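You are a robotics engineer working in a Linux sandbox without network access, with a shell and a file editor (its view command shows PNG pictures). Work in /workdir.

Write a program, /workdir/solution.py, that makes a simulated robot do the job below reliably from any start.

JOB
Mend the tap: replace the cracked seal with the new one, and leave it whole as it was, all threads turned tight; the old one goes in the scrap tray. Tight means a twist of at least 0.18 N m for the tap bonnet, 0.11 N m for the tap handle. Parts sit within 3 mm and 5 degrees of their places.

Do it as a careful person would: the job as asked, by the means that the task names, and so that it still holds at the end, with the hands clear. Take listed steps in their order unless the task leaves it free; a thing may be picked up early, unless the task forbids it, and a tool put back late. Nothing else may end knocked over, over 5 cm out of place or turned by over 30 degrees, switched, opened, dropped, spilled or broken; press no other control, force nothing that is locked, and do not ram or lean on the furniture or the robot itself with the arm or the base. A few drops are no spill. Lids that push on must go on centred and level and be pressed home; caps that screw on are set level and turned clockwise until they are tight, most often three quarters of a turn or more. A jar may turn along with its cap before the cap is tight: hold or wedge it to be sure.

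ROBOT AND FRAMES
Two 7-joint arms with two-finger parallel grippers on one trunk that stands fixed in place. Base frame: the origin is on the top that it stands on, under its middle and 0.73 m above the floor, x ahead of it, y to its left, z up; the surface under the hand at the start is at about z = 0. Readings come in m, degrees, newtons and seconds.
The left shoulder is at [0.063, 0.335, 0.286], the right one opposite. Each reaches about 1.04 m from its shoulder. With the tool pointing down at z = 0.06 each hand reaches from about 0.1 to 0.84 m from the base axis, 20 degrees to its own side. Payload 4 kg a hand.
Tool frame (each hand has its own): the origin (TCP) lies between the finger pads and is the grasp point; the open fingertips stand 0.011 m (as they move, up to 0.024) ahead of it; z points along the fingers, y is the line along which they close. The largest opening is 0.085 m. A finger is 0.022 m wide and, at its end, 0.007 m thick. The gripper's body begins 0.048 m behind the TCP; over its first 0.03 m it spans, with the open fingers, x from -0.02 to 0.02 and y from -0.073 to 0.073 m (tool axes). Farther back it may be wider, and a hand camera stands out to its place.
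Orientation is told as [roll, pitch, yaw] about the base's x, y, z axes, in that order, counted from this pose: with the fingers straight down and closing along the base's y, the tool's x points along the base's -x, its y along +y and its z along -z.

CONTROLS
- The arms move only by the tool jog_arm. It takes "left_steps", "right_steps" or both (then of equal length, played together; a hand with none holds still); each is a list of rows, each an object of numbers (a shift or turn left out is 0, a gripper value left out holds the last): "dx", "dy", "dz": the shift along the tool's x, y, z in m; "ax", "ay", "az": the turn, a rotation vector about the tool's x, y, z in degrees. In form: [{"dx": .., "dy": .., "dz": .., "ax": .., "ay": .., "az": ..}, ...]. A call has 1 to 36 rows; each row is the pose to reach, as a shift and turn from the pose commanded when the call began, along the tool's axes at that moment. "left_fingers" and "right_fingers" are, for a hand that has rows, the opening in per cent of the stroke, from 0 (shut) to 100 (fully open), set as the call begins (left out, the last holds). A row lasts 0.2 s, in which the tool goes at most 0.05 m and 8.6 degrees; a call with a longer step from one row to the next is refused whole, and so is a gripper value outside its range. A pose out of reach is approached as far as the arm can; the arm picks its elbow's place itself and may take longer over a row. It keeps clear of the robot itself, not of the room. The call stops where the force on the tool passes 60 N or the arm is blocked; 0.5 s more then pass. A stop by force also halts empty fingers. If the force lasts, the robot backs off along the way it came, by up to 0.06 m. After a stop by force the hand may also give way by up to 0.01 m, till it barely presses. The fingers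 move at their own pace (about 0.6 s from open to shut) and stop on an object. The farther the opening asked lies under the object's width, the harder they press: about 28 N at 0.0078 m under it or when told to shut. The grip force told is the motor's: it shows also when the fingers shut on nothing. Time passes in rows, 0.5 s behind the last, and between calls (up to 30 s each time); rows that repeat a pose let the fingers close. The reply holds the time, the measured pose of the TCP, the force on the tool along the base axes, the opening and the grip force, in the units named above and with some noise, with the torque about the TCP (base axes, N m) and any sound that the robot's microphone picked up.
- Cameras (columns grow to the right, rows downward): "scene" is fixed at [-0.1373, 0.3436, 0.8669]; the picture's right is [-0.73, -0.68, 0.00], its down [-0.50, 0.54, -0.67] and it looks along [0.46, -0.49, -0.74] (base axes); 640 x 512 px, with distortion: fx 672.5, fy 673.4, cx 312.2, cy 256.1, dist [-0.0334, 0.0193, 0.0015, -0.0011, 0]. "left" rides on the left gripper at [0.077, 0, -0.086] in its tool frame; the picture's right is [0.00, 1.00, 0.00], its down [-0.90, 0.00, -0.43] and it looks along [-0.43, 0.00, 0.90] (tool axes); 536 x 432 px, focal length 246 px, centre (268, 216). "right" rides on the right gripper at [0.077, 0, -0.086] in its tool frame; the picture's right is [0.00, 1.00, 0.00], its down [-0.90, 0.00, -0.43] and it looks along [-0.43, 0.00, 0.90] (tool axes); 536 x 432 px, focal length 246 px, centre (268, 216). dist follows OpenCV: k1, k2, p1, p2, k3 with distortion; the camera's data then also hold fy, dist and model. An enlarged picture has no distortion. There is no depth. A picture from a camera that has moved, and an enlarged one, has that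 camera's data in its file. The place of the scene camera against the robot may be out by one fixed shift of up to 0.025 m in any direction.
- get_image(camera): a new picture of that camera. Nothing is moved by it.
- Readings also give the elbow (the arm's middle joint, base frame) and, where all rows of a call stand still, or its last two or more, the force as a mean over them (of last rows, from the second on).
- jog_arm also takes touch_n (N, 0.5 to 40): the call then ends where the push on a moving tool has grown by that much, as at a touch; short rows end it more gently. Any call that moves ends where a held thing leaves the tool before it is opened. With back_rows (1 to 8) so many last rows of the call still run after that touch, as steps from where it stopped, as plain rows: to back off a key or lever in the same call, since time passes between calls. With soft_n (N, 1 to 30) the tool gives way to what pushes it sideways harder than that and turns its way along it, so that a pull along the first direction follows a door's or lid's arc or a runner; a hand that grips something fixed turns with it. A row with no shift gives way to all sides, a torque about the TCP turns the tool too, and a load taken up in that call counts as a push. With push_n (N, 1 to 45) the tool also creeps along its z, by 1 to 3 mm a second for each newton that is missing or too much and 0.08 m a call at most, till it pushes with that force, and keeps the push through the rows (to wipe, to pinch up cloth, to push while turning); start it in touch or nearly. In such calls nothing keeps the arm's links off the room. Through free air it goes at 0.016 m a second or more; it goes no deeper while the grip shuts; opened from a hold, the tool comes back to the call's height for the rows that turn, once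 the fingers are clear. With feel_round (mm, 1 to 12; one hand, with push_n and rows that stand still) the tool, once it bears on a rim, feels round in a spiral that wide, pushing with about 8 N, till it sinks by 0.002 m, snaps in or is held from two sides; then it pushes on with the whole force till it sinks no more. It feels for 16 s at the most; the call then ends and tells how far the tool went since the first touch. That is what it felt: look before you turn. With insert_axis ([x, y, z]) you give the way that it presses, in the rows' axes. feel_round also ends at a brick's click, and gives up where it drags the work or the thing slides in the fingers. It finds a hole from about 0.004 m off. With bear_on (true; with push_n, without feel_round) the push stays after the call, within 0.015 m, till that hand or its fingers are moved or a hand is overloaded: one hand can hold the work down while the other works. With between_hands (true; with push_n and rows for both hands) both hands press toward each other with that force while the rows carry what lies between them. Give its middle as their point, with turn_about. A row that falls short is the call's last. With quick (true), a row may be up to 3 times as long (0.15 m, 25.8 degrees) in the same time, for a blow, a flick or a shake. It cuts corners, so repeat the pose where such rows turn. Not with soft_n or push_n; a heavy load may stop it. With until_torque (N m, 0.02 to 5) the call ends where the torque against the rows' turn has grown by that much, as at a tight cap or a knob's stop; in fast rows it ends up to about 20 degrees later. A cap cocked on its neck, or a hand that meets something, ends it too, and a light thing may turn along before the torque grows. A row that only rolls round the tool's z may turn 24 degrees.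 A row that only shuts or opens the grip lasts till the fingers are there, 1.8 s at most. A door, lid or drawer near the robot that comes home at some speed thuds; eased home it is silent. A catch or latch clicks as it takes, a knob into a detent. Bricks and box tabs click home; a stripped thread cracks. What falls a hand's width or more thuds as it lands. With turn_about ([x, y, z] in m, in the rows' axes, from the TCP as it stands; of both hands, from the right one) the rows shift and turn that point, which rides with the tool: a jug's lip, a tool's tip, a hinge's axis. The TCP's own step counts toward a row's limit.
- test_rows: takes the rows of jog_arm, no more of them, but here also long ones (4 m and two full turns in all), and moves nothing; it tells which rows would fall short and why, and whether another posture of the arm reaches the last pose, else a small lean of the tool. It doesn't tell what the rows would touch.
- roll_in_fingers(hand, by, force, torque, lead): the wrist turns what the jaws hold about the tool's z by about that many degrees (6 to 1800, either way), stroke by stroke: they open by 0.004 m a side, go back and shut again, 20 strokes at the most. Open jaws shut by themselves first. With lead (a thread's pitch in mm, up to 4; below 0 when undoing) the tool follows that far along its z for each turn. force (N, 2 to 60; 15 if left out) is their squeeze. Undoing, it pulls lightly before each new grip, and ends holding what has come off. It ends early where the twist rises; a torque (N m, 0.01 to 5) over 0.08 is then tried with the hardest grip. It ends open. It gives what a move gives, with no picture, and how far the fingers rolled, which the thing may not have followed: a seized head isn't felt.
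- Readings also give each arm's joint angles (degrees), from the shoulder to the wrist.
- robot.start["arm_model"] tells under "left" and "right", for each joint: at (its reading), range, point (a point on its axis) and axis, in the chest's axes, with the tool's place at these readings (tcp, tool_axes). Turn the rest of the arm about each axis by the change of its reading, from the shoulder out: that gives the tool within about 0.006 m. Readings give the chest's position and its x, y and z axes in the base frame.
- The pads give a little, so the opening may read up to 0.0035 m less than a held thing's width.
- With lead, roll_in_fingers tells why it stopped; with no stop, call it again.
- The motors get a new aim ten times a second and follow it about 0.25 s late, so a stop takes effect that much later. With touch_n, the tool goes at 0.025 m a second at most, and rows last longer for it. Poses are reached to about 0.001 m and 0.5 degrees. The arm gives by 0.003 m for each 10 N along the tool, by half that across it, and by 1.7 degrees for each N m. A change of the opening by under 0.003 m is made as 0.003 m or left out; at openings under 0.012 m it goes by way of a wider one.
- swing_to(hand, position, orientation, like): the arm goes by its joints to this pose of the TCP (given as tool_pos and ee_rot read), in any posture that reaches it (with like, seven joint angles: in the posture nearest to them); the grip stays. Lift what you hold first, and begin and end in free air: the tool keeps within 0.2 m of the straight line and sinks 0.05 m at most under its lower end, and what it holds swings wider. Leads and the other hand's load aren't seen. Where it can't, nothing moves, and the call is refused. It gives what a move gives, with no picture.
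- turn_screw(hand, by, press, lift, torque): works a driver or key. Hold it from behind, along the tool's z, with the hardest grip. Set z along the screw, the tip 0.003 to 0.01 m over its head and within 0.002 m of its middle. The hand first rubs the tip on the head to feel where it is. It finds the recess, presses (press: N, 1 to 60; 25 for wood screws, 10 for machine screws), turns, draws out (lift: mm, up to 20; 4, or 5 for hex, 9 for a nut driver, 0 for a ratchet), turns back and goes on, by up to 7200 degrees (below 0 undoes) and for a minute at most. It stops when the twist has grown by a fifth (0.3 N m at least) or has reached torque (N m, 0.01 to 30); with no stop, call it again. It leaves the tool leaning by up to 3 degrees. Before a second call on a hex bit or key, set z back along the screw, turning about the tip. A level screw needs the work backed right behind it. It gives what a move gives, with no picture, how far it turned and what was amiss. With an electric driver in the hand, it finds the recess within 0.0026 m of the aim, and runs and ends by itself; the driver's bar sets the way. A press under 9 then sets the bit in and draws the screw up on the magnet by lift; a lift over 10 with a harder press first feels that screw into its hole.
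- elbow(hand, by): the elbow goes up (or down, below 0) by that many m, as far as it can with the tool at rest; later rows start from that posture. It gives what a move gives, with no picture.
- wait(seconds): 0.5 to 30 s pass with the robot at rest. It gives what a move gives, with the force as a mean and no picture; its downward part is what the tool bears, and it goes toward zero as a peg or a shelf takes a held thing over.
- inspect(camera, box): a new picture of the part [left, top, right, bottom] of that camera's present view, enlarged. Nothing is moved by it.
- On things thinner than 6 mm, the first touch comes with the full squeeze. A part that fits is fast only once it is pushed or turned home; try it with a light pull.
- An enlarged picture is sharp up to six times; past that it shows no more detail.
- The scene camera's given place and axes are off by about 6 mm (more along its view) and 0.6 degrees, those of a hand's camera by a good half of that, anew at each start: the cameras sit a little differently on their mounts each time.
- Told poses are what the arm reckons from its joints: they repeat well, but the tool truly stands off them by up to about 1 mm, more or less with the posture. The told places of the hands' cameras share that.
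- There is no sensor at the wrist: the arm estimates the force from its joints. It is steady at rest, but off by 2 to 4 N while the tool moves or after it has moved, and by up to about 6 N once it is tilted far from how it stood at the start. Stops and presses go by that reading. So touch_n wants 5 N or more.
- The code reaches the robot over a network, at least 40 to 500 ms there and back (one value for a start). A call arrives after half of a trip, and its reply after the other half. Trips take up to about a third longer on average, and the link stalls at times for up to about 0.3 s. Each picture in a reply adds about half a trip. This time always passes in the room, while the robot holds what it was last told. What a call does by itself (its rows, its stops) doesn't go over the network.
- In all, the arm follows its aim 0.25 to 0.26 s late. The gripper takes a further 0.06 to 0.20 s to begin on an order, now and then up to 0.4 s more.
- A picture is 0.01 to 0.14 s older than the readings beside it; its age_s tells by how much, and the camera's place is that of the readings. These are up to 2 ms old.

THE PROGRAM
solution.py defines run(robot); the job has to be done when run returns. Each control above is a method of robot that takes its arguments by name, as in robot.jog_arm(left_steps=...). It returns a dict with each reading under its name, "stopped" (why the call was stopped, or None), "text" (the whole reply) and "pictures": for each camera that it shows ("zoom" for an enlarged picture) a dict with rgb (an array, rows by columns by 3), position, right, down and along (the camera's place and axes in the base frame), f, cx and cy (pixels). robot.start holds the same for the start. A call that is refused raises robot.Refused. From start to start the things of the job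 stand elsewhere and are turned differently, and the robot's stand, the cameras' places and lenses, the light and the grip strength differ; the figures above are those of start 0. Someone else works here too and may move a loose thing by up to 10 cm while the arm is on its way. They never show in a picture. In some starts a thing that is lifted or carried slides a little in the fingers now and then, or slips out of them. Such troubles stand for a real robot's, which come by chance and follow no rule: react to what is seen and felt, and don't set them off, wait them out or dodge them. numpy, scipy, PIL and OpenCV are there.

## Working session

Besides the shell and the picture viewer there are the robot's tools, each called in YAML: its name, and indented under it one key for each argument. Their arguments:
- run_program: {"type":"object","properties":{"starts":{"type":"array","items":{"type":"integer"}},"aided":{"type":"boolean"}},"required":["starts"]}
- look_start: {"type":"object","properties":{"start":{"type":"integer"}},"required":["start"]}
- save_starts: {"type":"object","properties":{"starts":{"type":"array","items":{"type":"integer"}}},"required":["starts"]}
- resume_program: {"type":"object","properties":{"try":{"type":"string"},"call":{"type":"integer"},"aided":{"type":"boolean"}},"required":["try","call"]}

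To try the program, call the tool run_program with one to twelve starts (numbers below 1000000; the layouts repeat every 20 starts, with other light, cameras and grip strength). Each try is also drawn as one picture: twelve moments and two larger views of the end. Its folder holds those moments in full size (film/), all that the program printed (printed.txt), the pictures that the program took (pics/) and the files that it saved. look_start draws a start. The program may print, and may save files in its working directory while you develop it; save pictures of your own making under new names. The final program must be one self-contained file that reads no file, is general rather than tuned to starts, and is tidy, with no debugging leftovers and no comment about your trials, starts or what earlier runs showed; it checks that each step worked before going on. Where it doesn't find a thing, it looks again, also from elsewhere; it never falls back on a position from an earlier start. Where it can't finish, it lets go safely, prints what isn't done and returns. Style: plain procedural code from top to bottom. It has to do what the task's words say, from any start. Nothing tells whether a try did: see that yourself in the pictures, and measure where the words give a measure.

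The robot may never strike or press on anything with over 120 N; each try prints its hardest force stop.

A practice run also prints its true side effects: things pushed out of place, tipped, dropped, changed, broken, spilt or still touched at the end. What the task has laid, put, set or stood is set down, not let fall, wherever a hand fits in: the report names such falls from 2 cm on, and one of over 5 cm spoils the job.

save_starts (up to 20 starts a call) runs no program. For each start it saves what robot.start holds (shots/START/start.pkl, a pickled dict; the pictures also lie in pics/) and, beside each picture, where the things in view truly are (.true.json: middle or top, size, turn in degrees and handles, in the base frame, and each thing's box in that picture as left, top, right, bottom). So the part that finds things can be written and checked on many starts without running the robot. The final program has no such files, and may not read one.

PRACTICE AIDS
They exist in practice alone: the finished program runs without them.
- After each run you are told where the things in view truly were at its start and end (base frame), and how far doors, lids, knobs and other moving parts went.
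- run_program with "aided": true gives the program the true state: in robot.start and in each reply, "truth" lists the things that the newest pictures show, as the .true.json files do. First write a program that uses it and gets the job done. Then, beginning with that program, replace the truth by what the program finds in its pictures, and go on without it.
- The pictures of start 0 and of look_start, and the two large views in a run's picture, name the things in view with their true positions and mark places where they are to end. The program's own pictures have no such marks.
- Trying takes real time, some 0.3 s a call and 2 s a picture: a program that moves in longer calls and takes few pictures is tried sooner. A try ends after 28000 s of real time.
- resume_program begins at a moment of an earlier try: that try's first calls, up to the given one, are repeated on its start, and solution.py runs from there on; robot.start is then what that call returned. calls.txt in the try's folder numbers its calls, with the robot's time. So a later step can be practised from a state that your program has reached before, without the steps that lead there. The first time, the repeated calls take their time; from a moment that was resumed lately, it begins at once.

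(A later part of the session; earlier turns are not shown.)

```bash
cd /workdir/w; cat p_job.py
```

```text
# ---------------------------------------------------------------- finding things

def overlook(hand, y, lean):
    """A picture down on the table from high above; more lean looks nearer to the robot."""
    pose = np.array([0.39 - 0.0016 * lean, y, 0.42 - 0.0015 * lean, 0, lean, easy_yaw(hand, (0.36, y)) / 3])
    start = state['aim'][hand]
    waypoints = route(hand, pose) if world else [raised(start, max(0, 0.38 - start[2])), pose]
    glide(hand, path_by([start, *waypoints]) + [pose], None if state['held'] else 0.06)
    return wide_view(hand)


def views():
    """Rounds of four pictures that cover the table, each round from other places."""
    for middle in (0.05, -0.04, 0.14):
        hands = sorted(SIDE, key=lambda hand: hand != state['hand'])
        yield [overlook(hand, middle + 0.2 * SIDE[hand], lean) for lean in (24, 0) for hand in hands]


def survey():
    """Map the table with both hand cameras."""
    tap = tray = seal = None
    for pics in views():
        leaflet = leaflet_cells(pics[0]) | leaflet_cells(pics[2])
        for pic in pics:
            printed = leaflet_cells(pic) | leaflet
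            tap = spot_tap(pic, printed) if tap is None else tap
            tray = spot_tray(pic) if tray is None else tray
            seal = spot_blue(pic, printed) if seal is None else seal
        if tap is not None and tray is not None and seal is not None:
            world.update({'tap': tap, 'tray': tray, 'leaflet': leaflet_heights(leaflet), 'wall': far_edge(pics),
                          'last seen': {}, 'thread hand': 'right' if tap[1] > 0 else 'left'})
            world['parts'] = {part['name']: (part, on_stud(part['seat']), UP) for part in PARTS}
            world['parts']['new seal'] = (NEW_SEAL, seal, UP)
            world['first views'], world['first places'] = pics, list(world['parts'].values())
            map_clutter(pics)
            return
    raise Setback('the tap, the scrap tray or the new seal is not to be seen')


def map_clutter(pics):
    """Mark what stands on the table besides the things that are known by name; the larger, the higher."""
    cells = [clutter_cells(pic) for pic in pics]
    looks = sum(seen for _, seen in cells)
    odd = 2 * sum(grown(odd, 0.008) & seen for odd, seen in cells) > looks
    world['clutter'] = np.zeros(odd.shape)
    for blob in blobs(odd & ~grown(height_map() > 0, 0.016), 0.0006):
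        area = hull(blob).sum() * CELL ** 2
        world['clutter'][hull(blob) if area < 0.015 else blob] = 0.034 if area < 0.012 else 0.06
    world['clutter'][looks == 0] = 0.034


def study_tap(hand):
    """Take the tap's exact place, as this arm reckons it."""
    x, y, heading = world['tap']
    for yaw in (0, 60, -60):
        hover([hand], (x, y), 0.27, np.degrees(heading) + yaw, 0.05)
        pic = close_view(hand, np.array([x + 0.04 * np.cos(heading), y + 0.04 * np.sin(heading), 0]), 0.1)
        trials = [world['tap'] + [0, 0, turn] for turn in np.radians(np.arange(-6, 7, 1.5))]
        shifts = [best_shift(pic, *plate_edges(place), grid(0.001, 0.012, 0.012, 0), 2) for place in trials]
        best = int(np.argmax([score for _, score in shifts]))
        place, match = fit_plate(pic, trials[best] + shifts[best][0], (4, 2, 2))
        if match > 0.5:
            world['tap'] = place
            world['parts'].update({part['name']: (part, on_stud(part['seat']), UP) for part in PARTS[:3]})
            return
    raise Setback('there is no clear picture of the tap')


def find_tray():
    for pics in views():
        for pic in pics:
            if (tray := spot_tray(pic)) is not None:
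                world['tray'] = tray
                return
    raise Setback('the scrap tray is not to be seen')


def resting_fits(pic, part, place):
    """The best fit near a place for each way that a part can rest, and the best of them propped up on something."""
    floor = height_map()[round_cells(place, 0.01)].min()
    floor *= floor < 0.006
    fits = [find_near(pic, part, [(np.r_[place[:2], floor + resting_height(part, axis)], axis) for axis in axes], 0.03)
            for axes in resting_axes(part)]
    best = max(fits, key=lambda fit: fit[2])
    propped = find_near(pic, part, [best[:2]], 0.003, leeway=0.005)
    return [fit for fit in fits + [propped] * bool(propped[2] > best[2] + 0.1) if fit[2] > 0.45]


def identify(part, place, yaw):
    """Look closely at a place from three sides; True if they agree that the part rests there, whichever way up."""
    pics, fits = [], []
    for turn in (0, 60, 120):
        try:
            hand = hover(SIDE, place, 0.13, (yaw + turn) * SIDE[state['hand']], 0.06, leans=(0, -25, 25))
        except Setback:
            return False
        pics.append(view_of(hand, part, place * [1, 1, 0] + 0.015 * UP, 0.03))
        fits += [fit for fit in resting_fits(pics[-1], part, place)
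                 if all(np.linalg.norm(fit[0] - other) > 0.012 for _, other, _ in world['parts'].values())]
        if not fits:
            return False
    matches = [np.mean([find_near(pic, part, [fit[:2]], 0.001)[2] for pic in pics]) for fit in fits]
    if max(matches) < 0.53:
        return False
    centre, axis, _ = fits[np.argmax(matches)]
    world['parts'][part['name']] = (part, centre, np.sign(axis[2]) * UP if abs(axis[2]) > 0.995 else axis)
    return True


def seen_on_stud(part, least_match):
    hand = hover([world['thread hand']], world['tap'], max(0.16, part['seat'] + 0.08), 0, 0.05)
    return height_on_stud(hand, part, STUD_TOP + part['height'] / 2 - part['seat'], least_match) is not None


def look_for(part):
    """Find a part that has fallen or been moved: on the stud, or wherever the table looks different."""
    last = world['last seen'].get(part['name'], world['tap'])
    near_stud = np.linalg.norm(last[:2] - world['tap'][:2]) < 0.05
    if near_stud and seen_on_stud(part, 0.7):
        return
    for yaw, pics in zip((0, 30, -30), views()):
        world['tray'] = next((tray for tray in map(spot_tray, pics) if tray is not None), world['tray'])
        known = list(world['parts'].values()) + world['first places']
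        worth = novelty(pics, world['first views'], known) * (world['leaflet'] < 0.06) * ~ROBOT_CELLS
        places = peaks(worth / (1 + distances(last) / 0.3), 4, 0.03) + [last]
        blue = [spot_blue(pic, world['leaflet'] > 0) for pic in pics[:2] if part is NEW_SEAL]
        if any(identify(part, place, yaw) for place in blue + places if place is not None):
            return
    if not seen_on_stud(part, 0.55):
        raise Setback(f"the {part['name']} is not to be found")


def free_spots(hands):
    """Bare places on the table near the tap that these hands get at with ease, the best first."""
    bare = (height_map() == 0) & WORK_AREA & (CELLS[..., 0] < world['wall'])
    room = cv2.distanceTransform(bare.astype(np.uint8), cv2.DIST_L2, 5) * CELL
    worth = 6 * np.minimum(room, 0.085) - distances(world['tap']) - 3 * np.maximum(0, 0.16 - CELLS[..., 0])
    for hand in SIDE:
        out = distances(SHOULDER * [1, SIDE[hand], 1])
        worth -= 5 * np.maximum(0, abs(out - 0.46) - 0.16 if hand in hands else 0.19 - out)
    return peaks(np.where(room > 0.035, worth, -np.inf), 6, 0.05)


# ---------------------------------------------------------------- taking and setting down

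def on_stud(height):
    return np.r_[world['tap'][:2], height]


def is_on_stud(part):
    known = world['parts'].get(part['name'])
    return known is not None and same_place(known[1], world['tap']) and known[1][2] > 0.07


def open_for(part):
    return part['width'] + 0.013


def shut_on(hand, part):
    set_fingers(hand, part['shut'])
    if reading(hand, 'finger_force') < 1.5 or abs(reading(hand, 'width') - part['width'] + 0.001) > 0.0035:
        set_fingers(hand, open_for(part))
        world['parts'].pop(part['name'], None)
        raise Setback(f"the {part['name']} is not between the fingers")


def note_held(hand, part, centre, axis):
    pose = measured(hand)
    axes = axes_of(pose)
    state['held'] = (part, ((centre - pose[:3]) @ axes) * [1, 0, 1], in_tool(part, axis, pose))
    del world['parts'][part['name']]


def held_centre(pose):
    return pose[:3] + axes_of(pose) @ state['held'][1]


def release(hand, axis=UP):
    part, centre = state['held'][0], held_centre(measured(hand))
    state['held'], world['parts'][part['name']] = None, (part, centre, axis)
    world['last seen'][part['name']] = centre
    set_fingers(hand, open_for(part))


def in_tool(part, axis, pose):
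    """A part's axis in the tool's axes; of a seal's two ends, the one toward the hand counts as its top."""
    axis = axis @ axes_of(pose)
    return -axis if axis[2] > 0 and not part['turns'] else axis


def righting_lean(axis):
    """The lean that brings a held part upright, from its axis in the tool's axes."""
    return np.degrees(np.arctan2(axis[0], -axis[2]))


def over_floor(pose, floor):
    """The pose, raised where needed to keep the fingertips off the floor."""
    lean = np.radians(pose[4])
    return raised(pose, max(0, floor + 0.024 * np.cos(lean) + 0.011 * abs(np.sin(lean)) - pose[2]))


def grasp_pose(part, centre, axis, yaw, lean=0.0):
    pose = np.r_[centre + part['grip'] * axis, 0, lean, yaw]
    pose[:3] -= part['depth'] * axes_of(pose)[:, 2]
    return over_floor(pose, max(0, centre[2] - resting_height(part, axis)) + 0.0022)


def carry_pose(centre, yaw, tipped=0.0):
    """The pose that has the held part's centre there, and its axis upright or tipped by so many degrees."""
    _, offset, axis = state['held']
    pose = np.array([0, 0, 0, 0, righting_lean(axis) + tipped, yaw])
    pose[:3] = centre - axes_of(pose) @ offset
    return pose


def yaws_for(axis):
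    """The yaws that put the line of the jaws across a part's axis."""
    heading = np.degrees(np.arctan2(axis[1], axis[0]))
    return YAWS if abs(axis[2]) > 0.99 else [yaw for yaw in (heading - 180, heading, heading + 180) if abs(yaw) < 165]


def failures(hand, pose):
    """How often a pose like this one was out of reach or gave no hold."""
    return sum(hand == other and all(abs(pose - tried) < [0.03, 0.03, 0.015, 90, 15, 20])
               for other, tried in state['failed'])


def grips(part, centre, axis, tops):
    """The ways to take a part, as (cost, hand, pose, the lean that would then bring it upright)."""
    poses = [grasp_pose(part, centre, axis, yaw, lean) for yaw in yaws_for(axis) for lean in LEANS]
    return [(awkwardness(hand, pose, open_for(part), tops) + 70 * failures(hand, pose), hand, pose,
             righting_lean(in_tool(part, axis, pose))) for hand in SIDE for pose in poses]


def can_lean(lean):
    return LEANS[0] - 3 < lean < LEANS[-1] + 5


def detour(lean):
    """The cost of first setting down a part that is held so: upright if the hand can lean that far, else lying."""
    return 15 + (lean / 22) ** 2 if can_lean(lean) else 60 if can_lean(lean + 90) or can_lean(lean - 90) else np.inf


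def least_strain(hand, place, leans):
    return min(strain(hand, np.r_[place, 0, lean, yaw]) for yaw in YAWS for lean in leans)


def clear_of_stud(part, height):
    """How far a part with its centre at this height has to rise to be well above the stud."""
    return STUD_TOP + 0.012 + part['height'] / 2 - height


def reach_round(part, onward):
    """Bring an open hand round a part and give the hand, or None if there is no room for the fingers."""
    _, centre, axis = world['parts'][part['name']]
    options = [(cost + min(onward(hand, lean), detour(lean)), hand, [backed(pose, 0.05), pose])
               for cost, hand, pose, lean in grips(part, centre, axis, obstacles(centre)) if cost < np.inf]
    if not any(option[0] < np.inf for option in options):
        return None
    hand, pose = first_in_reach(options)
    state['failed'].append((hand, pose))
    travel(hand, backed(pose, 0.05), open_for(part))
    for radius in (0.012, 0.004):
        centre, axis = see_part(hand, part, centre, axis, radius)
        pose = grasp_pose(part, centre, axis, min(yaws_for(axis), key=lambda yaw: abs(yaw - pose[5])), pose[4])
        go(hand, backed(pose, (pose - state['aim'][hand])[:3] @ axes_of(pose)[:, 2]))
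        if not feel_to(hand, pose) and not is_at(hand, pose):
            free_the_hand()
            return None
    return hand


def drag_clear(part):
    """Draw a part that is hemmed in out into the open, under the shut fingertips."""
    _, centre, axis = world['parts'][part['name']]
    crowd = cv2.GaussianBlur((height_map(centre) > 0.006).astype(np.float32), (0, 0), 0.02 / CELL)
    if is_on_stud(part) or crowd[round_cells(centre, 0.003)].max() < 0.02:
        return
    goal = peaks(np.where(round_cells(centre, 0.035), -crowd, -np.inf), 1, 0)[0]
    way, tops = (goal - centre) * [1, 1, 0], obstacles(centre)
    top = centre + 0.1 * way + resting_height(part, -axis) * UP
    poses = [over_floor(backed(np.r_[top, 0, lean, yaw], 0.024), top[2] - 0.002) for yaw in YAWS for lean in LEANS[:-2]]
    hand, pose = first_in_reach([(awkwardness(hand, pose, 0, tops), hand, [backed(pose, 0.05), pose])
                                 for hand in SIDE for pose in poses])
    travel(hand, backed(pose, 0.05), 0)
    del world['parts'][part['name']]
    world['last seen'][part['name']] = goal
    feel_to(hand, backed(pose, -0.003), force=6, pace=0.003)
    jog(hand, straight(state['aim'][hand], state['aim'][hand] + np.r_[way, 0, 0, 0], 0.003), bound=True, push_n=7)


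def pick_up(part, onward):
    """Take a part that is not screwed on; onward(hand, lean) is the cost of going on with it so. Gives the hand."""
    world['last seen'][part['name']] = world['parts'][part['name']][1]
    hand = reach_round(part, onward)
    if not hand:
        drag_clear(part)
        raise Setback(f"the fingers do not get round the {part['name']}")
    (_, centre, axis), pose = world['parts'][part['name']], state['aim'][hand]
    away = raised(pose, clear_of_stud(part, centre[2])) if is_on_stud(part) else backed(pose, 0.04)
    shut_on(hand, part)
    note_held(hand, part, centre, axis)
    if not feel_to(hand, away, force=12):
        release(hand, axis)
        raise Setback(f"the {part['name']} does not come away")
    state['failed'].pop()
    return hand


def fetch(part, onward):
    """Get a part into a hand that can go on with it, by way of the table where it has to be righted or passed on."""
    for _ in range(5):
        hand = unscrew(part) if part['turns'] and is_on_stud(part) else pick_up(part, onward)
        see_held(hand)
        if onward(hand, righting_lean(state['held'][2])) < 15:
            return hand
        put_aside(hand, min(SIDE, key=lambda other: onward(other, 0)))
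    raise Setback(f"there is no good hold on the {part['name']}")


def bring_over(hand, centre, lift, yaw, tipped=0.0):
    """Carry the held part to that much above a place, minding how it sits in the fingers."""
    travel(hand, raised(carry_pose(centre, yaw, tipped), lift))
    for _ in range(3):
        as_thought = see_held(hand)
        if not can_lean(righting_lean(state['held'][2]) + tipped):
            raise Setback('the part has swung too far in the fingers')
        go(hand, raised(carry_pose(centre, yaw, tipped), lift))
        if as_thought:
            break


def lower_to(hand, pose, force=6):
    """Lower the held part till it bears on something; gives how far over the pose. A seal is too soft to be felt."""
    feel_to(hand, raised(pose, -0.005 if state['held'][0]['turns'] else -0.001), force, pace=0.003)
    return measured(hand)[2] - pose[2]


def set_down(hand, centre, yaw, tipped, floor):
    """Lower the held part to a floor, let go and see it rest there; gives its centre."""
    part = state['held'][0]
    pose = over_floor(carry_pose(centre, yaw, tipped), floor)
    axis = axes_of(pose) @ state['held'][2]
    if lower_to(hand, pose) > 0.003:
        world['clutter'][round_cells(centre, 0.01)] = 0.01
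        raise Setback(f"the {part['name']} does not get down to its place")
    release(hand, axis)
    go(hand, raised(state['aim'][hand], 0.05))
    axis = max(sum(resting_axes(part), []), key=lambda rest: rest @ axis if part['turns'] else abs(rest @ axis))
    return see_part(hand, part, np.r_[centre[:2], floor + resting_height(part, axis)], axis, 0.008)[0]


def put_aside(hand, next_hand):
    """Stand the held part on a bare place of the table, or else lay it so that the next grip can right it."""
    (part, _, held_axis), tops, options = state['held'], obstacles(), []
    lean = righting_lean(held_axis)
    tipped = 0 if can_lean(lean) else -90 * np.sign(lean)
    for rank, spot in enumerate(free_spots({hand, next_hand})):
        for yaw in YAWS:
            axis = axes_of([0, 0, 0, 0, lean + tipped, yaw]) @ held_axis
            centre = spot + resting_height(part, axis) * UP
            pose = over_floor(carry_pose(centre, yaw, tipped), 0)
            cost = rank + awkwardness(hand, pose, open_for(part), tops)
            if tipped and cost < np.inf:
                cost += min(grip[0] + detour(grip[3]) for grip in grips(part, centre, axis, tops))
            options.append((cost, hand, [raised(pose, 0.04), pose]))
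    _, pose = first_in_reach(options)
    centre = np.r_[held_centre(pose)[:2], resting_height(part, axes_of(pose) @ held_axis)]
    bring_over(hand, centre, 0.04, pose[5], tipped)
    set_down(hand, centre, pose[5], tipped, 0.0)


# ---------------------------------------------------------------- the stud and its threads

def stud_pose(part, height, yaw):
    return grasp_pose(part, on_stud(height), UP, yaw)


def stroke_yaws(hand, part):
    """The least and the greatest yaw of a stroke of the wrist on the tap."""
    tops, options = obstacles(world['tap']), []
    for low in range(-150, 151 - STROKE, 10):
        sweep = [stud_pose(part, part['seat'], low + turn) for turn in range(0, STROKE + 1, 30)]
        cost = max(awkwardness(hand, pose, open_for(part), tops) for pose in sweep)
        options.append((cost, hand, [raised(sweep[0], 0.07)] + sweep))
    high = first_in_reach(options)[1][5]
    return high - STROKE, high


def centre_on_stud(hand):
    """Shut jaws centre themselves on a part on the stud, which tells the axis's place along their line."""
    pose = measured(hand)
    across = axes_of(pose)[:2, 1]
    world['tap'][:2] += 0.6 * across * ((pose[:2] - world['tap'][:2]) @ across)


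def stroke(hand, start, end, pull=0.0, opening=None, rate=24, **options):
    """Turn the tool on the stud's axis from one pose to the other, and pull upward if asked; True unless stopped."""
    path = [state['aim'][hand], start] + straight(start, end, turn=rate) + [raised(end, pull)] * 2 * (pull > 0)
    return jog(hand, path, opening, bound=True, **options)


def unscrew(part):
    """Turn a part off its thread stroke by stroke, with a light pull after each, and lift it off; gives the hand."""
    hand = world['thread hand']
    low, high = stroke_yaws(hand, part)
    height, lead = world['parts'][part['name']][1][2], part['pitch'] * STROKE / 360
    travel(hand, raised(stud_pose(part, height, low), max(clear_of_stud(part, height), 0.045)), open_for(part))
    if not feel_to(hand, stud_pose(part, height, low)):
        raise Setback(f"the fingers do not get round the {part['name']}")
    for _ in range((part['turns'] + 3) * 360 // STROKE):
        shut_on(hand, part)
        centre_on_stud(hand)
        end = stud_pose(part, height + lead, high)
        stroke(hand, stud_pose(part, height, low), end, pull=0.003)
        height = min(height + lead, part['seat'] + part['turns'] * part['pitch'] + 0.002)
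        if measured(hand)[2] > end[2] + 0.0018:
            note_held(hand, part, on_stud(height + 0.0025), UP)
            if feel_to(hand, raised(state['aim'][hand], clear_of_stud(part, height + 0.003)), force=12):
                return hand
            state['held'] = None
        else:
            centre_on_stud(hand)
        world['parts'][part['name']] = (part, on_stud(height), UP)
        stroke(hand, stud_pose(part, height, high), stud_pose(part, height, low), opening=open_for(part))
    raise Setback(f"the {part['name']} does not come off its thread")


def put_on_stud(part, yaws):
    """Fetch a part and lower it over the stud, to its seat or to the start of its thread; gives the hand."""
    centre = on_stud(part['seat'] + part['turns'] * part['pitch'])
    lift = clear_of_stud(part, centre[2])

    def onward(hand, lean):
        fit = hand == world['thread hand'] and abs(lean) < (12 if part['turns'] else 22)
        return (lean / 10) ** 2 if fit else np.inf

    hand = fetch(part, onward)
    tops, poses = obstacles(centre), [carry_pose(centre, yaw) for yaw in yaws]
    options = [(awkwardness(hand, pose, open_for(part), tops), hand, [raised(pose, lift), pose]) for pose in poses]
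    yaw = first_in_reach(options)[1][5]
    for _ in range(4):
        bring_over(hand, centre, lift, yaw)
        pose = carry_pose(centre, yaw)
        short = lower_to(hand, pose)
        if 0.003 < short < lift - 0.02:
            short = lower_to(hand, pose, 12)
        if abs(short) < 0.003:
            return hand
        go(hand, raised(pose, lift))
    raise Setback(f"the {part['name']} does not go onto the stud")


def twist_at_rest(hand):
    state['readings'] = state['robot'].wait(seconds=0.5)
    return reading(hand, 'ft_torque')[2]


def tighten(hand, part, yaw):
    """Turn on a little at a time; True if letting go then takes the twist of a tight thread off the wrist.

    The torque reading drifts while the arm moves, and slipping pads carry less between the bonnet's ribs.
    """
    for turn in (50, 9, 9, 9, 9, 9, 9):
        shut_on(hand, part)
        stroke(hand, stud_pose(part, part['seat'], yaw), stud_pose(part, part['seat'], yaw - turn), rate=5)
        held, yaw = twist_at_rest(hand), yaw - turn
        set_fingers(hand, open_for(part))
        if held - twist_at_rest(hand) > TIGHT:
            return True
    return False


def screw_on(hand, low, high):
    """Screw the held part down from the start of its thread: all its turns, and on till it has twice proved tight."""
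    part = state['held'][0]
    lead, rest = part['pitch'] * STROKE / 360, held_centre(measured(hand))[2] - 0.0005
    jog(hand, [carry_pose(on_stud(rest - lead * k / 16), high - STROKE * k / 16) for k in range(17)], bound=True)
    release(hand)
    to_go, proofs = 360 * part['turns'] - STROKE, 0
    go(hand, stud_pose(part, part['seat'] + part['pitch'] * to_go / 360, low))
    for _ in range((part['turns'] + 4) * 360 // STROKE):
        height = part['seat'] + part['pitch'] * max(to_go, 0) / 360
        stroke(hand, stud_pose(part, height, measured(hand)[5]), stud_pose(part, height, high), opening=open_for(part))
        if to_go > 15:
            shut_on(hand, part)
            centre_on_stud(hand)
            end = stud_pose(part, max(height - lead, part['seat']), low)
            if stroke(hand, stud_pose(part, height, high), end, rate=20, until_torque=0.33):
                centre_on_stud(hand)
            to_go -= high - measured(hand)[5]
        elif tighten(hand, part, high):
            proofs += 1
            if proofs == 2:
                return
    raise Setback(f"the {part['name']} does not get tight")


def check_seated(hand, part):
    """Lift the open hand and see that the part sits at its proper height."""
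    go(hand, raised(state['aim'][hand], 0.055))
    for turn in (0, -45 * np.sign(state['aim'][hand][5] or 1)):
        go(hand, state['aim'][hand] + [0, 0, 0, 0, 0, turn])
        height = height_on_stud(hand, part, 0.008, 0.55)
        if height is not None and height < 0.0025:
            return
    if height is None:
        del world['parts'][part['name']]
    raise Setback(f"the {part['name']} is not at its seat")


# ---------------------------------------------------------------- the steps of the job

def get_ready():
    """Map the table roughly, find the cameras' true places, and map it again with them."""
    state['mount'] = {hand: np.zeros(6) for hand in SIDE}
    survey()
    for hand in SIDE:
        calibrate(hand)
    park('right')
    survey()
    study_tap(world['thread hand'])


def take_off(part):
    if is_on_stud(part):
        hand = unscrew(part)
        put_aside(hand, hand)


def in_tray(hand, place):
    """Whether the tray's red floor is seen all round this place."""
    ring = round_cells(place, 0.032) & ~round_cells(place, 0.02)
    red, seen = red_cells(wide_view(hand), TRAY_FLOOR)
    return red[ring].sum() > 0.7 * max(seen[ring].sum(), 0.4 * ring.sum())


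def lies_in_tray(part):
    known, floor = world['parts'].get(part['name']), box_cells(world['tray'], -0.06, 0.06, 0.045)
    return known is not None and known[1][2] < 0.02 and floor[round_cells(known[1], 0.004)].all()


def lay_in_tray(hand, part):
    """Set the held part down in or near the tray's middle, wherever the tray now stands."""
    for _ in range(3):
        middle, tops, options = np.r_[world['tray'][:2], TRAY_FLOOR + part['height'] / 2], obstacles(), []
        for shift in grid(0.015, 0.015, 0.015, 0):
            for tipped in (0, 10, -10, 20, -20):
                poses = [over_floor(carry_pose(middle + shift, yaw, tipped), TRAY_FLOOR) for yaw in YAWS]
                options += [(awkwardness(hand, pose, open_for(part), tops) + abs(tipped) / 5 + 600 * np.linalg.norm(shift),
                             hand, [raised(pose, 0.08), pose]) for pose in poses]
        _, pose = first_in_reach(options)
        centre, tipped = np.r_[held_centre(pose)[:2], middle[2]], pose[4] - righting_lean(state['held'][2])
        bring_over(hand, centre, 0.08, pose[5], tipped)
        if in_tray(hand, centre):
            break
        find_tray()
    else:
        raise Setback('the scrap tray is not where it should be')
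    if not in_tray(hand, set_down(hand, centre, pose[5], tipped, TRAY_FLOOR)):
        find_tray()
        if not lies_in_tray(part):
            raise Setback(f"the {part['name']} lies beside the scrap tray")


def scrap(part):
    ease = {hand: least_strain(hand, np.r_[world['tray'][:2], 0.03], LEANS[1:-3]) for hand in SIDE}
    try:
        hand = fetch(part, lambda hand, lean: ease[hand] + (lean / 22) ** 2 if can_lean(lean) else np.inf)
    except Setback:
        if not lies_in_tray(part):
            raise
    else:
        lay_in_tray(hand, part)


def slip_on(part):
    hand = put_on_stud(part, YAWS)
    release(hand)
    check_seated(hand, part)


def put_back(part):
    low, high = stroke_yaws(world['thread hand'], part)
    hand = put_on_stud(part, [high])
    screw_on(hand, low, high)
    check_seated(hand, part)


def free_the_hand():
    """Take the working hand up and out of things, and set down what it holds, to be looked at afresh."""
    hand = state['hand']
    if not state['held'] and reading(hand, 'finger_force') > 1.5:
        set_fingers(hand, reading(hand, 'width') + 0.013)
    by = np.clip(0.25 - state['aim'][hand][2], 0, 0.06)
    feel_to(hand, (raised if state['held'] else backed)(state['aim'][hand], by), force=15)
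    if state['held']:
        part = state['held'][0]
        see_held(hand)
        put_aside(hand, hand)
        del world['parts'][part['name']]


def attempt(step, *parts):
    """Do a step; after a setback find its part again and start it over. True if it got done."""
    for setbacks in range(10):
        try:
            for part in parts:
                if setbacks:
                    free_the_hand()
                if part['name'] not in world['parts']:
                    look_for(part)
            step(*parts)
            return True
        except (Setback, state['robot'].Refused) as problem:
            print(f'Setback: {problem}.')
    return False


def withdraw():
    free_the_hand()
    for hand in sorted(SIDE, key=lambda hand: hand != state['hand']):
        park(hand)


def run(robot):
    world.clear()
    state.update(robot=robot, readings=robot.wait(seconds=0.5), held=None, hand='right', camera={}, failed=[])
    state['aim'] = {hand: measured(hand) for hand in SIDE}
    steps = [('find the things', get_ready), ('take off the handle', take_off, HANDLE),
             ('take off the bonnet', take_off, BONNET), ('scrap the cracked seal', scrap, OLD_SEAL),
             ('fit the new seal', slip_on, NEW_SEAL), ('screw on the bonnet', put_back, BONNET),
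             ('screw on the handle', put_back, HANDLE)]
    undone, blocked = [], False
    for name, step, *parts in steps:
        if blocked or not attempt(step, *parts):
            undone.append(name)
            # A cracked seal that has rolled out of reach is no reason to leave the tap in pieces.
            blocked = blocked or step is not scrap or state['held'] or is_on_stud(OLD_SEAL)
    print('Not done: ' + ', '.join(undone) + '.' if undone else 'The tap is mended.')
    for _ in range(3 * bool(world)):
        try:
            withdraw()
            break
        except (Setback, robot.Refused) as problem:
            print(f'Setback while withdrawing: {problem}.')
```

```bash
cd /workdir/w; cat v_core.py; cat v_plan.py
```

```text
# ---------------------------------------------------------------- pictures and edges

def unit(v):
    return v / np.linalg.norm(v, axis=-1, keepdims=True)


def turned(rotvec):
    return Rotation.from_rotvec(rotvec).as_matrix()


def project(pic, points):
    """Pixel places of points of the base frame."""
    d = np.asarray(points) - pic['position']
    scale = pic['f'] / np.maximum(d @ pic['along'], 1e-3)
    return np.stack([pic['cx'] + scale * (d @ pic['right']), pic['cy'] + scale * (d @ pic['down'])], -1)


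def sample(image, uv):
    flat = (uv.reshape(len(uv), -1, 2) - 0.5).astype(np.float32)
    values = cv2.remap(image, flat[..., 0], flat[..., 1], cv2.INTER_LINEAR, borderMode=cv2.BORDER_REPLICATE)
    return values.reshape(uv.shape[:-1] + image.shape[2:])


def tones(pic, blur):
    """The picture blurred, on a scale that gives dark and bright edges a like weight."""
    if ('tones', blur) not in pic:
        pic['tones', blur] = 60 * np.log(cv2.GaussianBlur(pic['rgb'].astype(np.float32), (0, 0), blur) + 40)
    return pic['tones', blur]


def in_picture(pic, uv, margin=3):
    return ((uv > margin) & (uv < np.array(pic['rgb'].shape[1::-1]) - margin)).all(-1)


def in_pixels(pic, points, tangents):
    """Pixel places of edge points, and the directions across the edges."""
    uv = project(pic, points)
    along = unit(project(pic, points + 1e-4 * tangents) - uv)
    return uv, along[..., ::-1] * [1, -1]


def nearest_edges(pic, uv, across, sign, reach):
    """Offset to the clearest edge near each point, and a weight from 0 to 1 for it."""
    steps = np.arange(-reach - 1, reach + 1.01, 0.5)
    profile = sample(tones(pic, 1.0), uv[:, None] + steps[None, :, None] * across[:, None])
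    change, steps = profile[:, 2:] - profile[:, :-2], steps[1:-1]
    strength = np.linalg.norm(change, axis=2) * (change.sum(2) * np.reshape(sign, (-1, 1)) >= 0)
    peak = np.zeros_like(strength, bool)
    peak[:, 1:-1] = (strength[:, 1:-1] >= strength[:, :-2]) & (strength[:, 1:-1] > strength[:, 2:])
    worth = peak * strength / (strength + 6) * np.exp(-0.5 * (steps / reach) ** 2)
    k, rows = np.clip(worth.argmax(1), 1, len(steps) - 2), np.arange(len(uv))
    a, b, c = strength[rows, k - 1], strength[rows, k], strength[rows, k + 1]
    offset = steps[k] + 0.5 * np.clip((a - c) / (2 * (a - 2 * b + c) - 1e-9), -1, 1)
    return offset, b / (b + 2) * (b > 1.0) * peak[rows, k] * in_picture(pic, uv)


def fit_edges(pic, pixels, start, expected, spread, reach, sign=0):
    """One round of drawing a model's edges, pixels(values), onto those of the picture."""
    uv, across = pixels(start)
    offset, weight = nearest_edges(pic, uv, across, sign, reach)
    target, scale = uv + offset[:, None] * across, max(0.7, reach / 4)

    def misses(values):
        return ((pixels(values)[0] - target) * across).sum(1)

    def cost(values):
        e = misses(values) / scale
        return np.r_[weight * np.sign(e) * np.sqrt(np.log1p(e * e)), (values - expected) / spread]

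    values = least_squares(cost, start, x_scale=spread, max_nfev=8).x
    matched = (abs(misses(values)) < 1.2) & (weight > 0)
    return values, matched.sum() / max(in_picture(pic, uv).sum(), len(uv) / 2)


def best_shift(pic, points, tangents, shifts, width, sign=None):
    """The shift that lays the edge points best on edges about `width` pixels wide, and its score."""
    across = in_pixels(pic, points, tangents)[1] * width
    image = tones(pic, width / 2)
    scores = []
    for some in np.array_split(shifts, len(shifts) // 2000 + 1):
        uv = project(pic, points + some[:, None])
        change = sample(image, uv + across) - sample(image, uv - across)
        change = np.linalg.norm(change, axis=2) if sign is None else change.mean(2) * sign
        scores.append(np.mean(change / (abs(change) + 15) * in_picture(pic, uv), 1))
    scores = np.concatenate(scores)
    return shifts[scores.argmax()], scores.max()


def grid(step, *halves):
    axes = [np.arange(-round(half / step), round(half / step) + 1) * step for half in halves]
    return np.stack(np.meshgrid(*axes), -1).reshape(-1, len(halves))


def line(a, b, count):
    a, b = np.array(a, float), np.array(b, float)
    return np.linspace(a, b, count), np.tile(unit(b - a), (count, 1))


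def joined(edges):
    return np.vstack([e[0] for e in edges]), np.vstack([e[1] for e in edges])


# ---------------------------------------------------------------- the hand cameras' true places

def remounted(pic, mount):
    """The picture with its camera shifted and turned (tool axes) from the told place."""
    axes = pic['tool'][1]
    turn = turned(axes @ mount[3:])
    return dict(pic, position=pic['position'] + axes @ mount[:3],
                **{name: turn @ pic[name] for name in ('right', 'down', 'along')})


def fit_mount(pic):
    """How far a hand's camera is off its told place, from the edges of that hand's finger pads."""
    edges, sign = [], []
    for side in (1, -1):
        for a, b, count, brighter in PAD_EDGES:
            a, b = ((np.array(end) / 1000 + [0, pic['opening'] / 2, 0]) * [1, side, 1] for end in (a, b))
            edges.append(line(a, b, count))
            sign += [brighter * side] * count
    (origin, axes), (points, tangents), sign = pic['tool'], joined(edges), np.array(sign)
    points, tangents = origin + points @ axes.T, tangents @ axes.T
    shift, _ = best_shift(pic, points, tangents, grid(0.0007, 0.011, 0.009, 0.014) @ axes.T, 4, sign)
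    mount, spread = np.r_[-shift @ axes, 0, 0, 0], np.array([0.003, 0.003, 0.004, 0.004, 0.004, 0.004])
    for reach in (6, 4, 2, 2):
        mount, match = fit_edges(pic, lambda m: in_pixels(remounted(pic, m), points, tangents),
                                 mount, np.zeros(6), spread, reach, sign)
    return mount, match


# ---------------------------------------------------------------- round parts

def resting_height(part, axis):
    """How high a part's centre is over what it rests on."""
    radii, heights = np.array(part['profile']).T / 1000
    return np.max(radii * np.hypot(*axis[:2]) - (heights - part['height'] / 2) * axis[2])


def resting_axes(part):
    """The axes of a part that stands, that lies on its side, and that stands on its head: a list for each."""
    headings = np.radians(np.arange(0, 360 if part['turns'] else 180, 5 if part is HANDLE else 10))
    lying = [unit(np.array([np.cos(heading), np.sin(heading), part['taper']])) for heading in headings]
    return [[UP], lying] + [[-UP]] * bool(part['turns'])


def hidden_by_fingers(pic, points):
    origin, axes = pic['tool']
    eye, points = (pic['position'] - origin) @ axes, (points - origin) @ axes
    path = points[:, None] + np.linspace(0, 0.5, 40)[None, :, None] * (eye - points)[:, None]
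    x, y, z = abs(path[..., 0]), abs(path[..., 1]) - pic['opening'] / 2, path[..., 2]
    pads = (x < 0.012) & (y > -0.0005) & (y < 0.008) & (z < 0.025)
    links = (x < 0.016) & (y > 0.004) & (y < 0.025) & (z < 0.012)
    return (pads | links).any(1)


def outline(pic, part, centre, axis):
    """Points and tangents of the rims and flanks of a round part that the camera can see; a grip makes it oval."""
    radii, heights = np.array(part['profile']).T / 1000
    foot = centre - axis * heights[-1] / 2
    eye = pic['position'] - foot
    eye_height = eye @ axis
    eye_out = np.linalg.norm(eye - eye_height * axis)
    u = (eye - eye_height * axis) / eye_out
    v = np.cross(axis, u)
    edges = []
    for radius, height in np.array(part['rims']) / 1000:
        angle = np.linspace(-np.pi, np.pi, int(16 + 2400 * radius), endpoint=False)[:, None]
        edges.append((foot + height * axis + radius * (np.cos(angle) * u + np.sin(angle) * v),
                      np.cos(angle) * v - np.sin(angle) * u))
    for (r0, z0), (r1, z1), count in part['flanks']:
        cosine = (r0 + (r1 - r0) / (z1 - z0) * (eye_height * 1000 - z0)) / 1000 / eye_out
        for side in (1, -1) if abs(cosine) < 1 else ():
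            out = cosine * u + side * np.sqrt(1 - cosine ** 2) * v
            edges.append(line(foot + (r0 * out + z0 * axis) / 1000, foot + (r1 * out + z1 * axis) / 1000, count))
    points, tangents = joined(edges)
    path = points[:, None] - foot + np.geomspace(0.0005, 0.1, 40)[None, :, None] * unit(pic['position'] - points)[:, None]
    up = path @ axis
    out = np.linalg.norm(path - up[..., None] * axis, axis=2)
    solid = (up > 2e-4) & (up < heights[-1] - 2e-4) & (out < np.interp(up, heights, radii) - 3e-4)
    solid &= out > np.interp(up, *(np.array(part['bore']).T[::-1] / 1000)) + 2e-4
    jaws, squash = pic['tool'][1][:, 1], max(0, 1 - pic['opening'] / part['width'])
    for direction, growth in ((jaws, -0.85 * squash), (np.cross(jaws, axis), 0.15 * squash)):
        points += growth * np.outer((points - centre) @ direction, direction)
    seen = np.flatnonzero(~solid.any(1) & ~hidden_by_fingers(pic, points))
    patches = np.round(project(pic, points[seen]) * np.linalg.norm(eye) / pic['f'] / 0.001)
    seen = seen[np.unique(patches, axis=0, return_index=True)[1]]
    return points[seen], tangents[seen]


def fit_part(pic, part, centre, axis, spread, frame=np.eye(3)):
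    """A round part's centre and axis drawn onto the picture, and the share of its edges that match.

    spread tells how far it may shift along, and turn about, the axes of the frame.
    """
    values, match = np.zeros(6), 0.0
    for reach in (6, 4, 2, 2):
        here, turn = centre + frame @ values[:3], turned(frame @ values[3:])
        points, tangents = outline(pic, part, here, turn @ axis)
        if len(points) < 20:
            return centre, axis, 0.0
        points, tangents = (points - here) @ turn, tangents @ turn

        def pixels(v):
            q = turned(frame @ v[3:])
            return in_pixels(pic, centre + frame @ v[:3] + points @ q.T, tangents @ q.T)

        values, match = fit_edges(pic, pixels, values, np.zeros(6), np.array(spread), reach)
    return centre + frame @ values[:3], turned(frame @ values[3:]) @ axis, match


def has_its_colour(pic, part, centre, axis):
    """The new seal is blue, and no other part is; the cracked one is a reddish brown all over."""
    offsets = outline(pic, part, centre, axis)[0] - centre
    outer = offsets[np.argsort(np.linalg.norm(np.cross(offsets, axis), axis=1))[len(offsets) // 2:]]
    red, green, blue = np.log(sample(pic['rgb'].astype(np.float32), project(pic, centre + 0.8 * outer)[None])[0] + 12).T
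    if part is OLD_SEAL:
        return np.percentile(red - green, 25) > 0.19
    return (np.median(blue - red) > 0.4) == (part is NEW_SEAL)


def find_part(pic, part, guesses, shifts, spread, frame=np.eye(3), width=3):
    """Centre, axis and match of the best fit of a part, starting from guesses (centre, axis) and shifts of them."""
    starts = guesses[:1]
    for centre, axis in guesses:
        points, tangents = outline(pic, part, centre, axis)
        if len(points) >= 20:
            starts.append((centre + best_shift(pic, points, tangents, shifts, width)[0], axis))
    fits = [fit_part(pic, part, centre, axis, spread, frame) for centre, axis in starts]
    fits = [fit for fit in fits if fit[2] > 0.2 and has_its_colour(pic, part, *fit[:2])]
    return max(fits, key=lambda fit: fit[2], default=(*guesses[0], 0.0))


def find_near(pic, part, guesses, radius, leeway=0.0):
    """A part that rests within this radius of one of the guesses; leeway frees its height and its tilt."""
    pixel = np.linalg.norm(guesses[0][0] - pic['position']) / pic['f']
    step = max(3 * pixel, radius / 25)
    spread = [0.003, 0.003, 0.0001 + leeway, 0.005 + 30 * leeway, 0.005 + 30 * leeway, 0.1]
    return find_part(pic, part, guesses, grid(step, radius, radius, 0), spread, width=step / pixel)


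def find_on_stud(pic, part, centre, rise):
    """A part on the stud, at this centre or up to `rise` above it."""
    shifts = grid(0.0006, 0.0012, 0.0012, rise / 2 + 0.003) + rise / 2 * UP
    return find_part(pic, part, [(centre, UP)], shifts, [0.0003, 0.0003, 0.003, 0.005, 0.005, 0.005])


def find_in_fingers(pic, part, centre, axis):
    """A held part, in the tool's axes; it may have slid, or swung about the line of the jaws."""
    origin, axes = pic['tool']
    pivot, fits = centre + part['grip'] * axis, []
    for tilts, reach in (([0], 0.002), (range(-30, 31, 5), 0.012)):
        turns = [turned([0, np.radians(tilt), 0]) for tilt in tilts]
        guesses = [(origin + axes @ (pivot + turn @ (centre - pivot)), axes @ turn @ axis) for turn in turns]
        shifts = grid(0.0006, reach, 0, reach) @ axes.T
        fits.append(find_part(pic, part, guesses, shifts, [0.003, 0.001, 0.003, 0.03, 0.08, 0.03], axes))
        if fits[0][2] > 0.7:
            break
    seen, along, match = fits[-1] if fits[-1][2] > fits[0][2] + 0.05 else fits[0]
    return (seen - origin) @ axes, along @ axes, match
# ---------------------------------------------------------------- the table seen from above

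def plan_view(pic, z=0.0):
    """The picture laid onto the table's cells, as log colours against the table's own, and the cells seen."""
    points = CELLS + z * UP
    uv = project(pic, points)
    ray = unit(points - pic['position']) @ pic['tool'][1]
    beside_gap = abs(ray[..., 1]) > pic['opening'] / 0.3 - 0.03
    behind_hand = (ray[..., 0] < -0.57 * ray[..., 2]) & beside_gap | (ray[..., 0] < -1.4 * ray[..., 2])
    seen = in_picture(pic, uv) & ~behind_hand
    colour = np.log(sample(cv2.GaussianBlur(pic['rgb'].astype(np.float32), (0, 0), 0.7), uv) + 12)
    return colour - np.median(colour[seen & WORK_AREA], axis=0), seen


def blobs(mask, least_area):
    """Masks of the connected patches of at least that area, the largest first."""
    count, labels, stats, _ = cv2.connectedComponentsWithStats(mask.astype(np.uint8))
    areas = stats[:, cv2.CC_STAT_AREA] * CELL ** 2
    return [labels == k for k in np.argsort(-areas) if k > 0 and areas[k] >= least_area]


def disc(radius):
    size = 2 * int(round(radius / CELL)) + 1
    return cv2.getStructuringElement(cv2.MORPH_ELLIPSE, (size, size))


def grown(mask, radius):
    return cv2.dilate(mask.astype(np.uint8), disc(radius)) > 0


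def shrunk(mask, radius):
    return cv2.erode(mask.astype(np.uint8), disc(radius)) > 0


def hull(mask):
    filled = np.zeros(mask.shape, np.uint8)
    return cv2.fillConvexPoly(filled, cv2.convexHull(cv2.findNonZero(mask.astype(np.uint8))), 1) > 0


def distances(place):
    return np.hypot(CELLS[..., 0] - place[0], CELLS[..., 1] - place[1])


def round_cells(place, radius):
    return distances(place) < radius


def box_cells(place, x0, x1, half_y):
    """The cells under a box, given in the axes of a place (x, y, heading)."""
    local = (CELLS - [place[0], place[1], 0]) @ turned(place[2] * UP)
    return (local[..., 0] > x0) & (local[..., 0] < x1) & (abs(local[..., 1]) < half_y)


def leaflet_cells(pic):
    colour, seen = plan_view(pic)
    pale = seen & (colour[..., 2] - colour[..., 0] > 0.2) & (colour[..., 1] > 0.2) & (CELLS[..., 0] > 0.15)
    found = blobs(grown(shrunk(pale, 0.004), 0.012), 0.012)
    return hull(found[0]) if found else np.zeros(seen.shape, bool)


def leaflet_heights(cells):
    """A safe bound on the height of the leaflet, which leans back from its straight foot on the robot's side."""
    depths = [CELLS @ [np.cos(angle), np.sin(angle), 0] for angle in np.radians(np.arange(-30, 31, 2))]
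    depth = max((d - d[cells].min(initial=1) for d in depths), key=lambda d: (d[cells] < 0.015).sum())
    return np.clip(3.5 * depth, 0.01, 0.27) * cells


def red_cells(pic, z):
    """The red cells at that height, and the cells seen."""
    colour, seen = plan_view(pic, z)
    return seen & (colour[..., 0] - colour[..., 1] > 0.22), seen


def spot_tray(pic):
    """Place (x, y, heading) of the red tray, or None."""
    for blob in blobs(red_cells(pic, 0.025)[0], 0.004):
        (x, y), sides, angle = cv2.minAreaRect(CELLS[blob][:, :2].astype(np.float32))
        if abs(max(sides) - 0.132) < 0.016 and abs(min(sides) - 0.102) < 0.016:
            return np.array([x, y, np.radians(angle if sides[0] > sides[1] else angle + 90)])
    return None


def spot_blue(pic, printed):
    """Middle of the bluest seal-sized patch that is no print on the leaflet, or None."""
    colour, seen = plan_view(pic, 0.008)
    blue = colour[..., 2] - colour[..., 1]
    found = [b for b in blobs(seen & WORK_AREA & ~printed & ~ROBOT_CELLS & (blue > 0.48), 6e-5) if b.sum() * CELL ** 2 < 9e-4]
    return CELLS[max(found, key=lambda b: blue[b].max())].mean(0) + 0.0055 * UP if found else None


def plate_edges(place):
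    """The top edges of the tap's base plate; the place is that of the tap's upright axis."""
    front, back, side, z = -0.0206, 0.1002, 0.0701, 0.0047
    edges = [line((front, -0.025, z), (front, -0.065, z), 8), line((front, 0.065, z), (front, 0.025, z), 8),
             line((-0.015, -side, z), (0.095, -side, z), 18), line((0.095, side, z), (-0.015, side, z), 18),
             line((back, -0.066, z), (back, -0.048, z), 5), line((back, 0.048, z), (back, 0.066, z), 5)]
    (points, tangents), turn = joined(edges), turned(place[2] * UP)
    return points @ turn.T + [place[0], place[1], 0], tangents @ turn.T


def fit_plate(pic, place, reaches):
    match = 0.0
    for reach in reaches:
        place, match = fit_edges(pic, lambda p: in_pixels(pic, *plate_edges(p)), place, place,
                                 np.array([0.01, 0.01, 0.1]), reach)
    return place, match


def spot_tap(pic, printed):
    """Place (x, y, heading) of the tap, from its grey plate and the handle over it, or None."""
    colour, seen = plan_view(pic, 0.005)
    grey = seen & WORK_AREA & ~printed & ~ROBOT_CELLS & (colour[..., 2] - colour[..., 0] > 0.38)
    share = cv2.filter2D(grey.astype(np.float32), -1, disc(0.06) / disc(0.06).sum())
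    if share.max() < 0.4:
        return None
    middle = CELLS[share > 0.9 * share.max()].mean(0)
    trials = []
    for heading in np.radians(np.arange(-180, 180, 5)):
        place = np.r_[middle[:2] - 0.04 * np.array([np.cos(heading), np.sin(heading)]), heading]
        shift, score = best_shift(pic, *plate_edges(place), grid(0.003, 0.03, 0.03, 0), 1.5)
        place[:2] += shift[:2]
        handle = outline(pic, HANDLE, np.r_[place[:2], HANDLE['seat']], UP)
        trials.append((score + best_shift(pic, *handle, grid(0.002, 0.004, 0.004, 0), 1.5)[1], place))
    place, match = fit_plate(pic, max(trials, key=lambda t: t[0])[1], (3, 2))
    return place if match > 0.55 else None


def clutter_cells(pic):
    """Cells that show something other than bare table, and the cells seen."""
    colour, seen = plan_view(pic)
    smooth = cv2.medianBlur(colour, 5)
    odd = (smooth[..., 2] - smooth[..., 0] > 0.24) | (abs(smooth[..., 0] - smooth[..., 1]) > 0.2) | (smooth[..., 0] < -0.55)
    slope = np.hypot(*np.gradient(smooth[..., 0] + 0.5 * (smooth[..., 0] - smooth[..., 2])))
    return (odd | (slope > 0.045)) & shrunk(seen, 0.006), shrunk(seen, 0.006)


def far_edge(pics):
    """How far ahead the table ends, as seen in these pictures; the wall stands behind it."""
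    views = [plan_view(pic) for pic in pics]
    bare = sum((seen & (abs(colour).max(2) < 0.5)).sum(1) for colour, seen in views)
    share = bare / np.maximum(sum(seen.sum(1) for _, seen in views), 50)
    return CELLS[(share < 0.25) & (CELLS[:, 0, 0] > 0.5), 0, 0].min(initial=CELLS[-1, 0, 0])


def behind_parts(pic, parts):
    """The cells that these parts (part, centre, axis) hide in a picture."""
    cells = np.zeros(CELLS.shape[:2], bool)
    for part, centre, axis in parts:
        for k in np.linspace(-0.4, 0.4, 5):
            ray = centre + k * part['height'] * axis - pic['position']
            stretch = (0.01 - pic['position'][2]) / ray[2]
            cells |= round_cells(pic['position'] + stretch * ray, stretch * part['width'] / 2 + 0.005)
    return cells


def novelty(pics, earlier, known):
    """For each cell, how much it looks like a small thing that is neither in the earlier pictures nor a known part."""
    total, views = 0.0, 0.0
    for pic in pics:
        alike = min(earlier, key=lambda old: np.linalg.norm(old['position'] - pic['position']))
        (now, seen), (before, seen_before) = plan_view(pic, 0.01), plan_view(alike, 0.01)
        change = np.maximum(cv2.erode(before, disc(0.002)) - now, now - cv2.dilate(before, disc(0.002))).max(2)
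        seen &= seen_before & ~behind_parts(pic, known)
        total, views = total + np.clip(change / 0.4, 0, 1) * seen, views + seen
    mean = (total / np.maximum(views, 1.5)).astype(np.float32)
    near, around = (cv2.filter2D(mean, -1, disc(radius) / disc(radius).sum()) for radius in (0.012, 0.045))
    return (near - around) * WORK_AREA


def peaks(worth, count, apart):
    """The places of the highest values on the map, at least that far apart."""
    worth, places = worth.copy(), []
    for _ in range(count):
        places.append(CELLS[np.unravel_index(worth.argmax(), worth.shape)].copy())
        worth[round_cells(places[-1], apart)] = -np.inf
    return places
```

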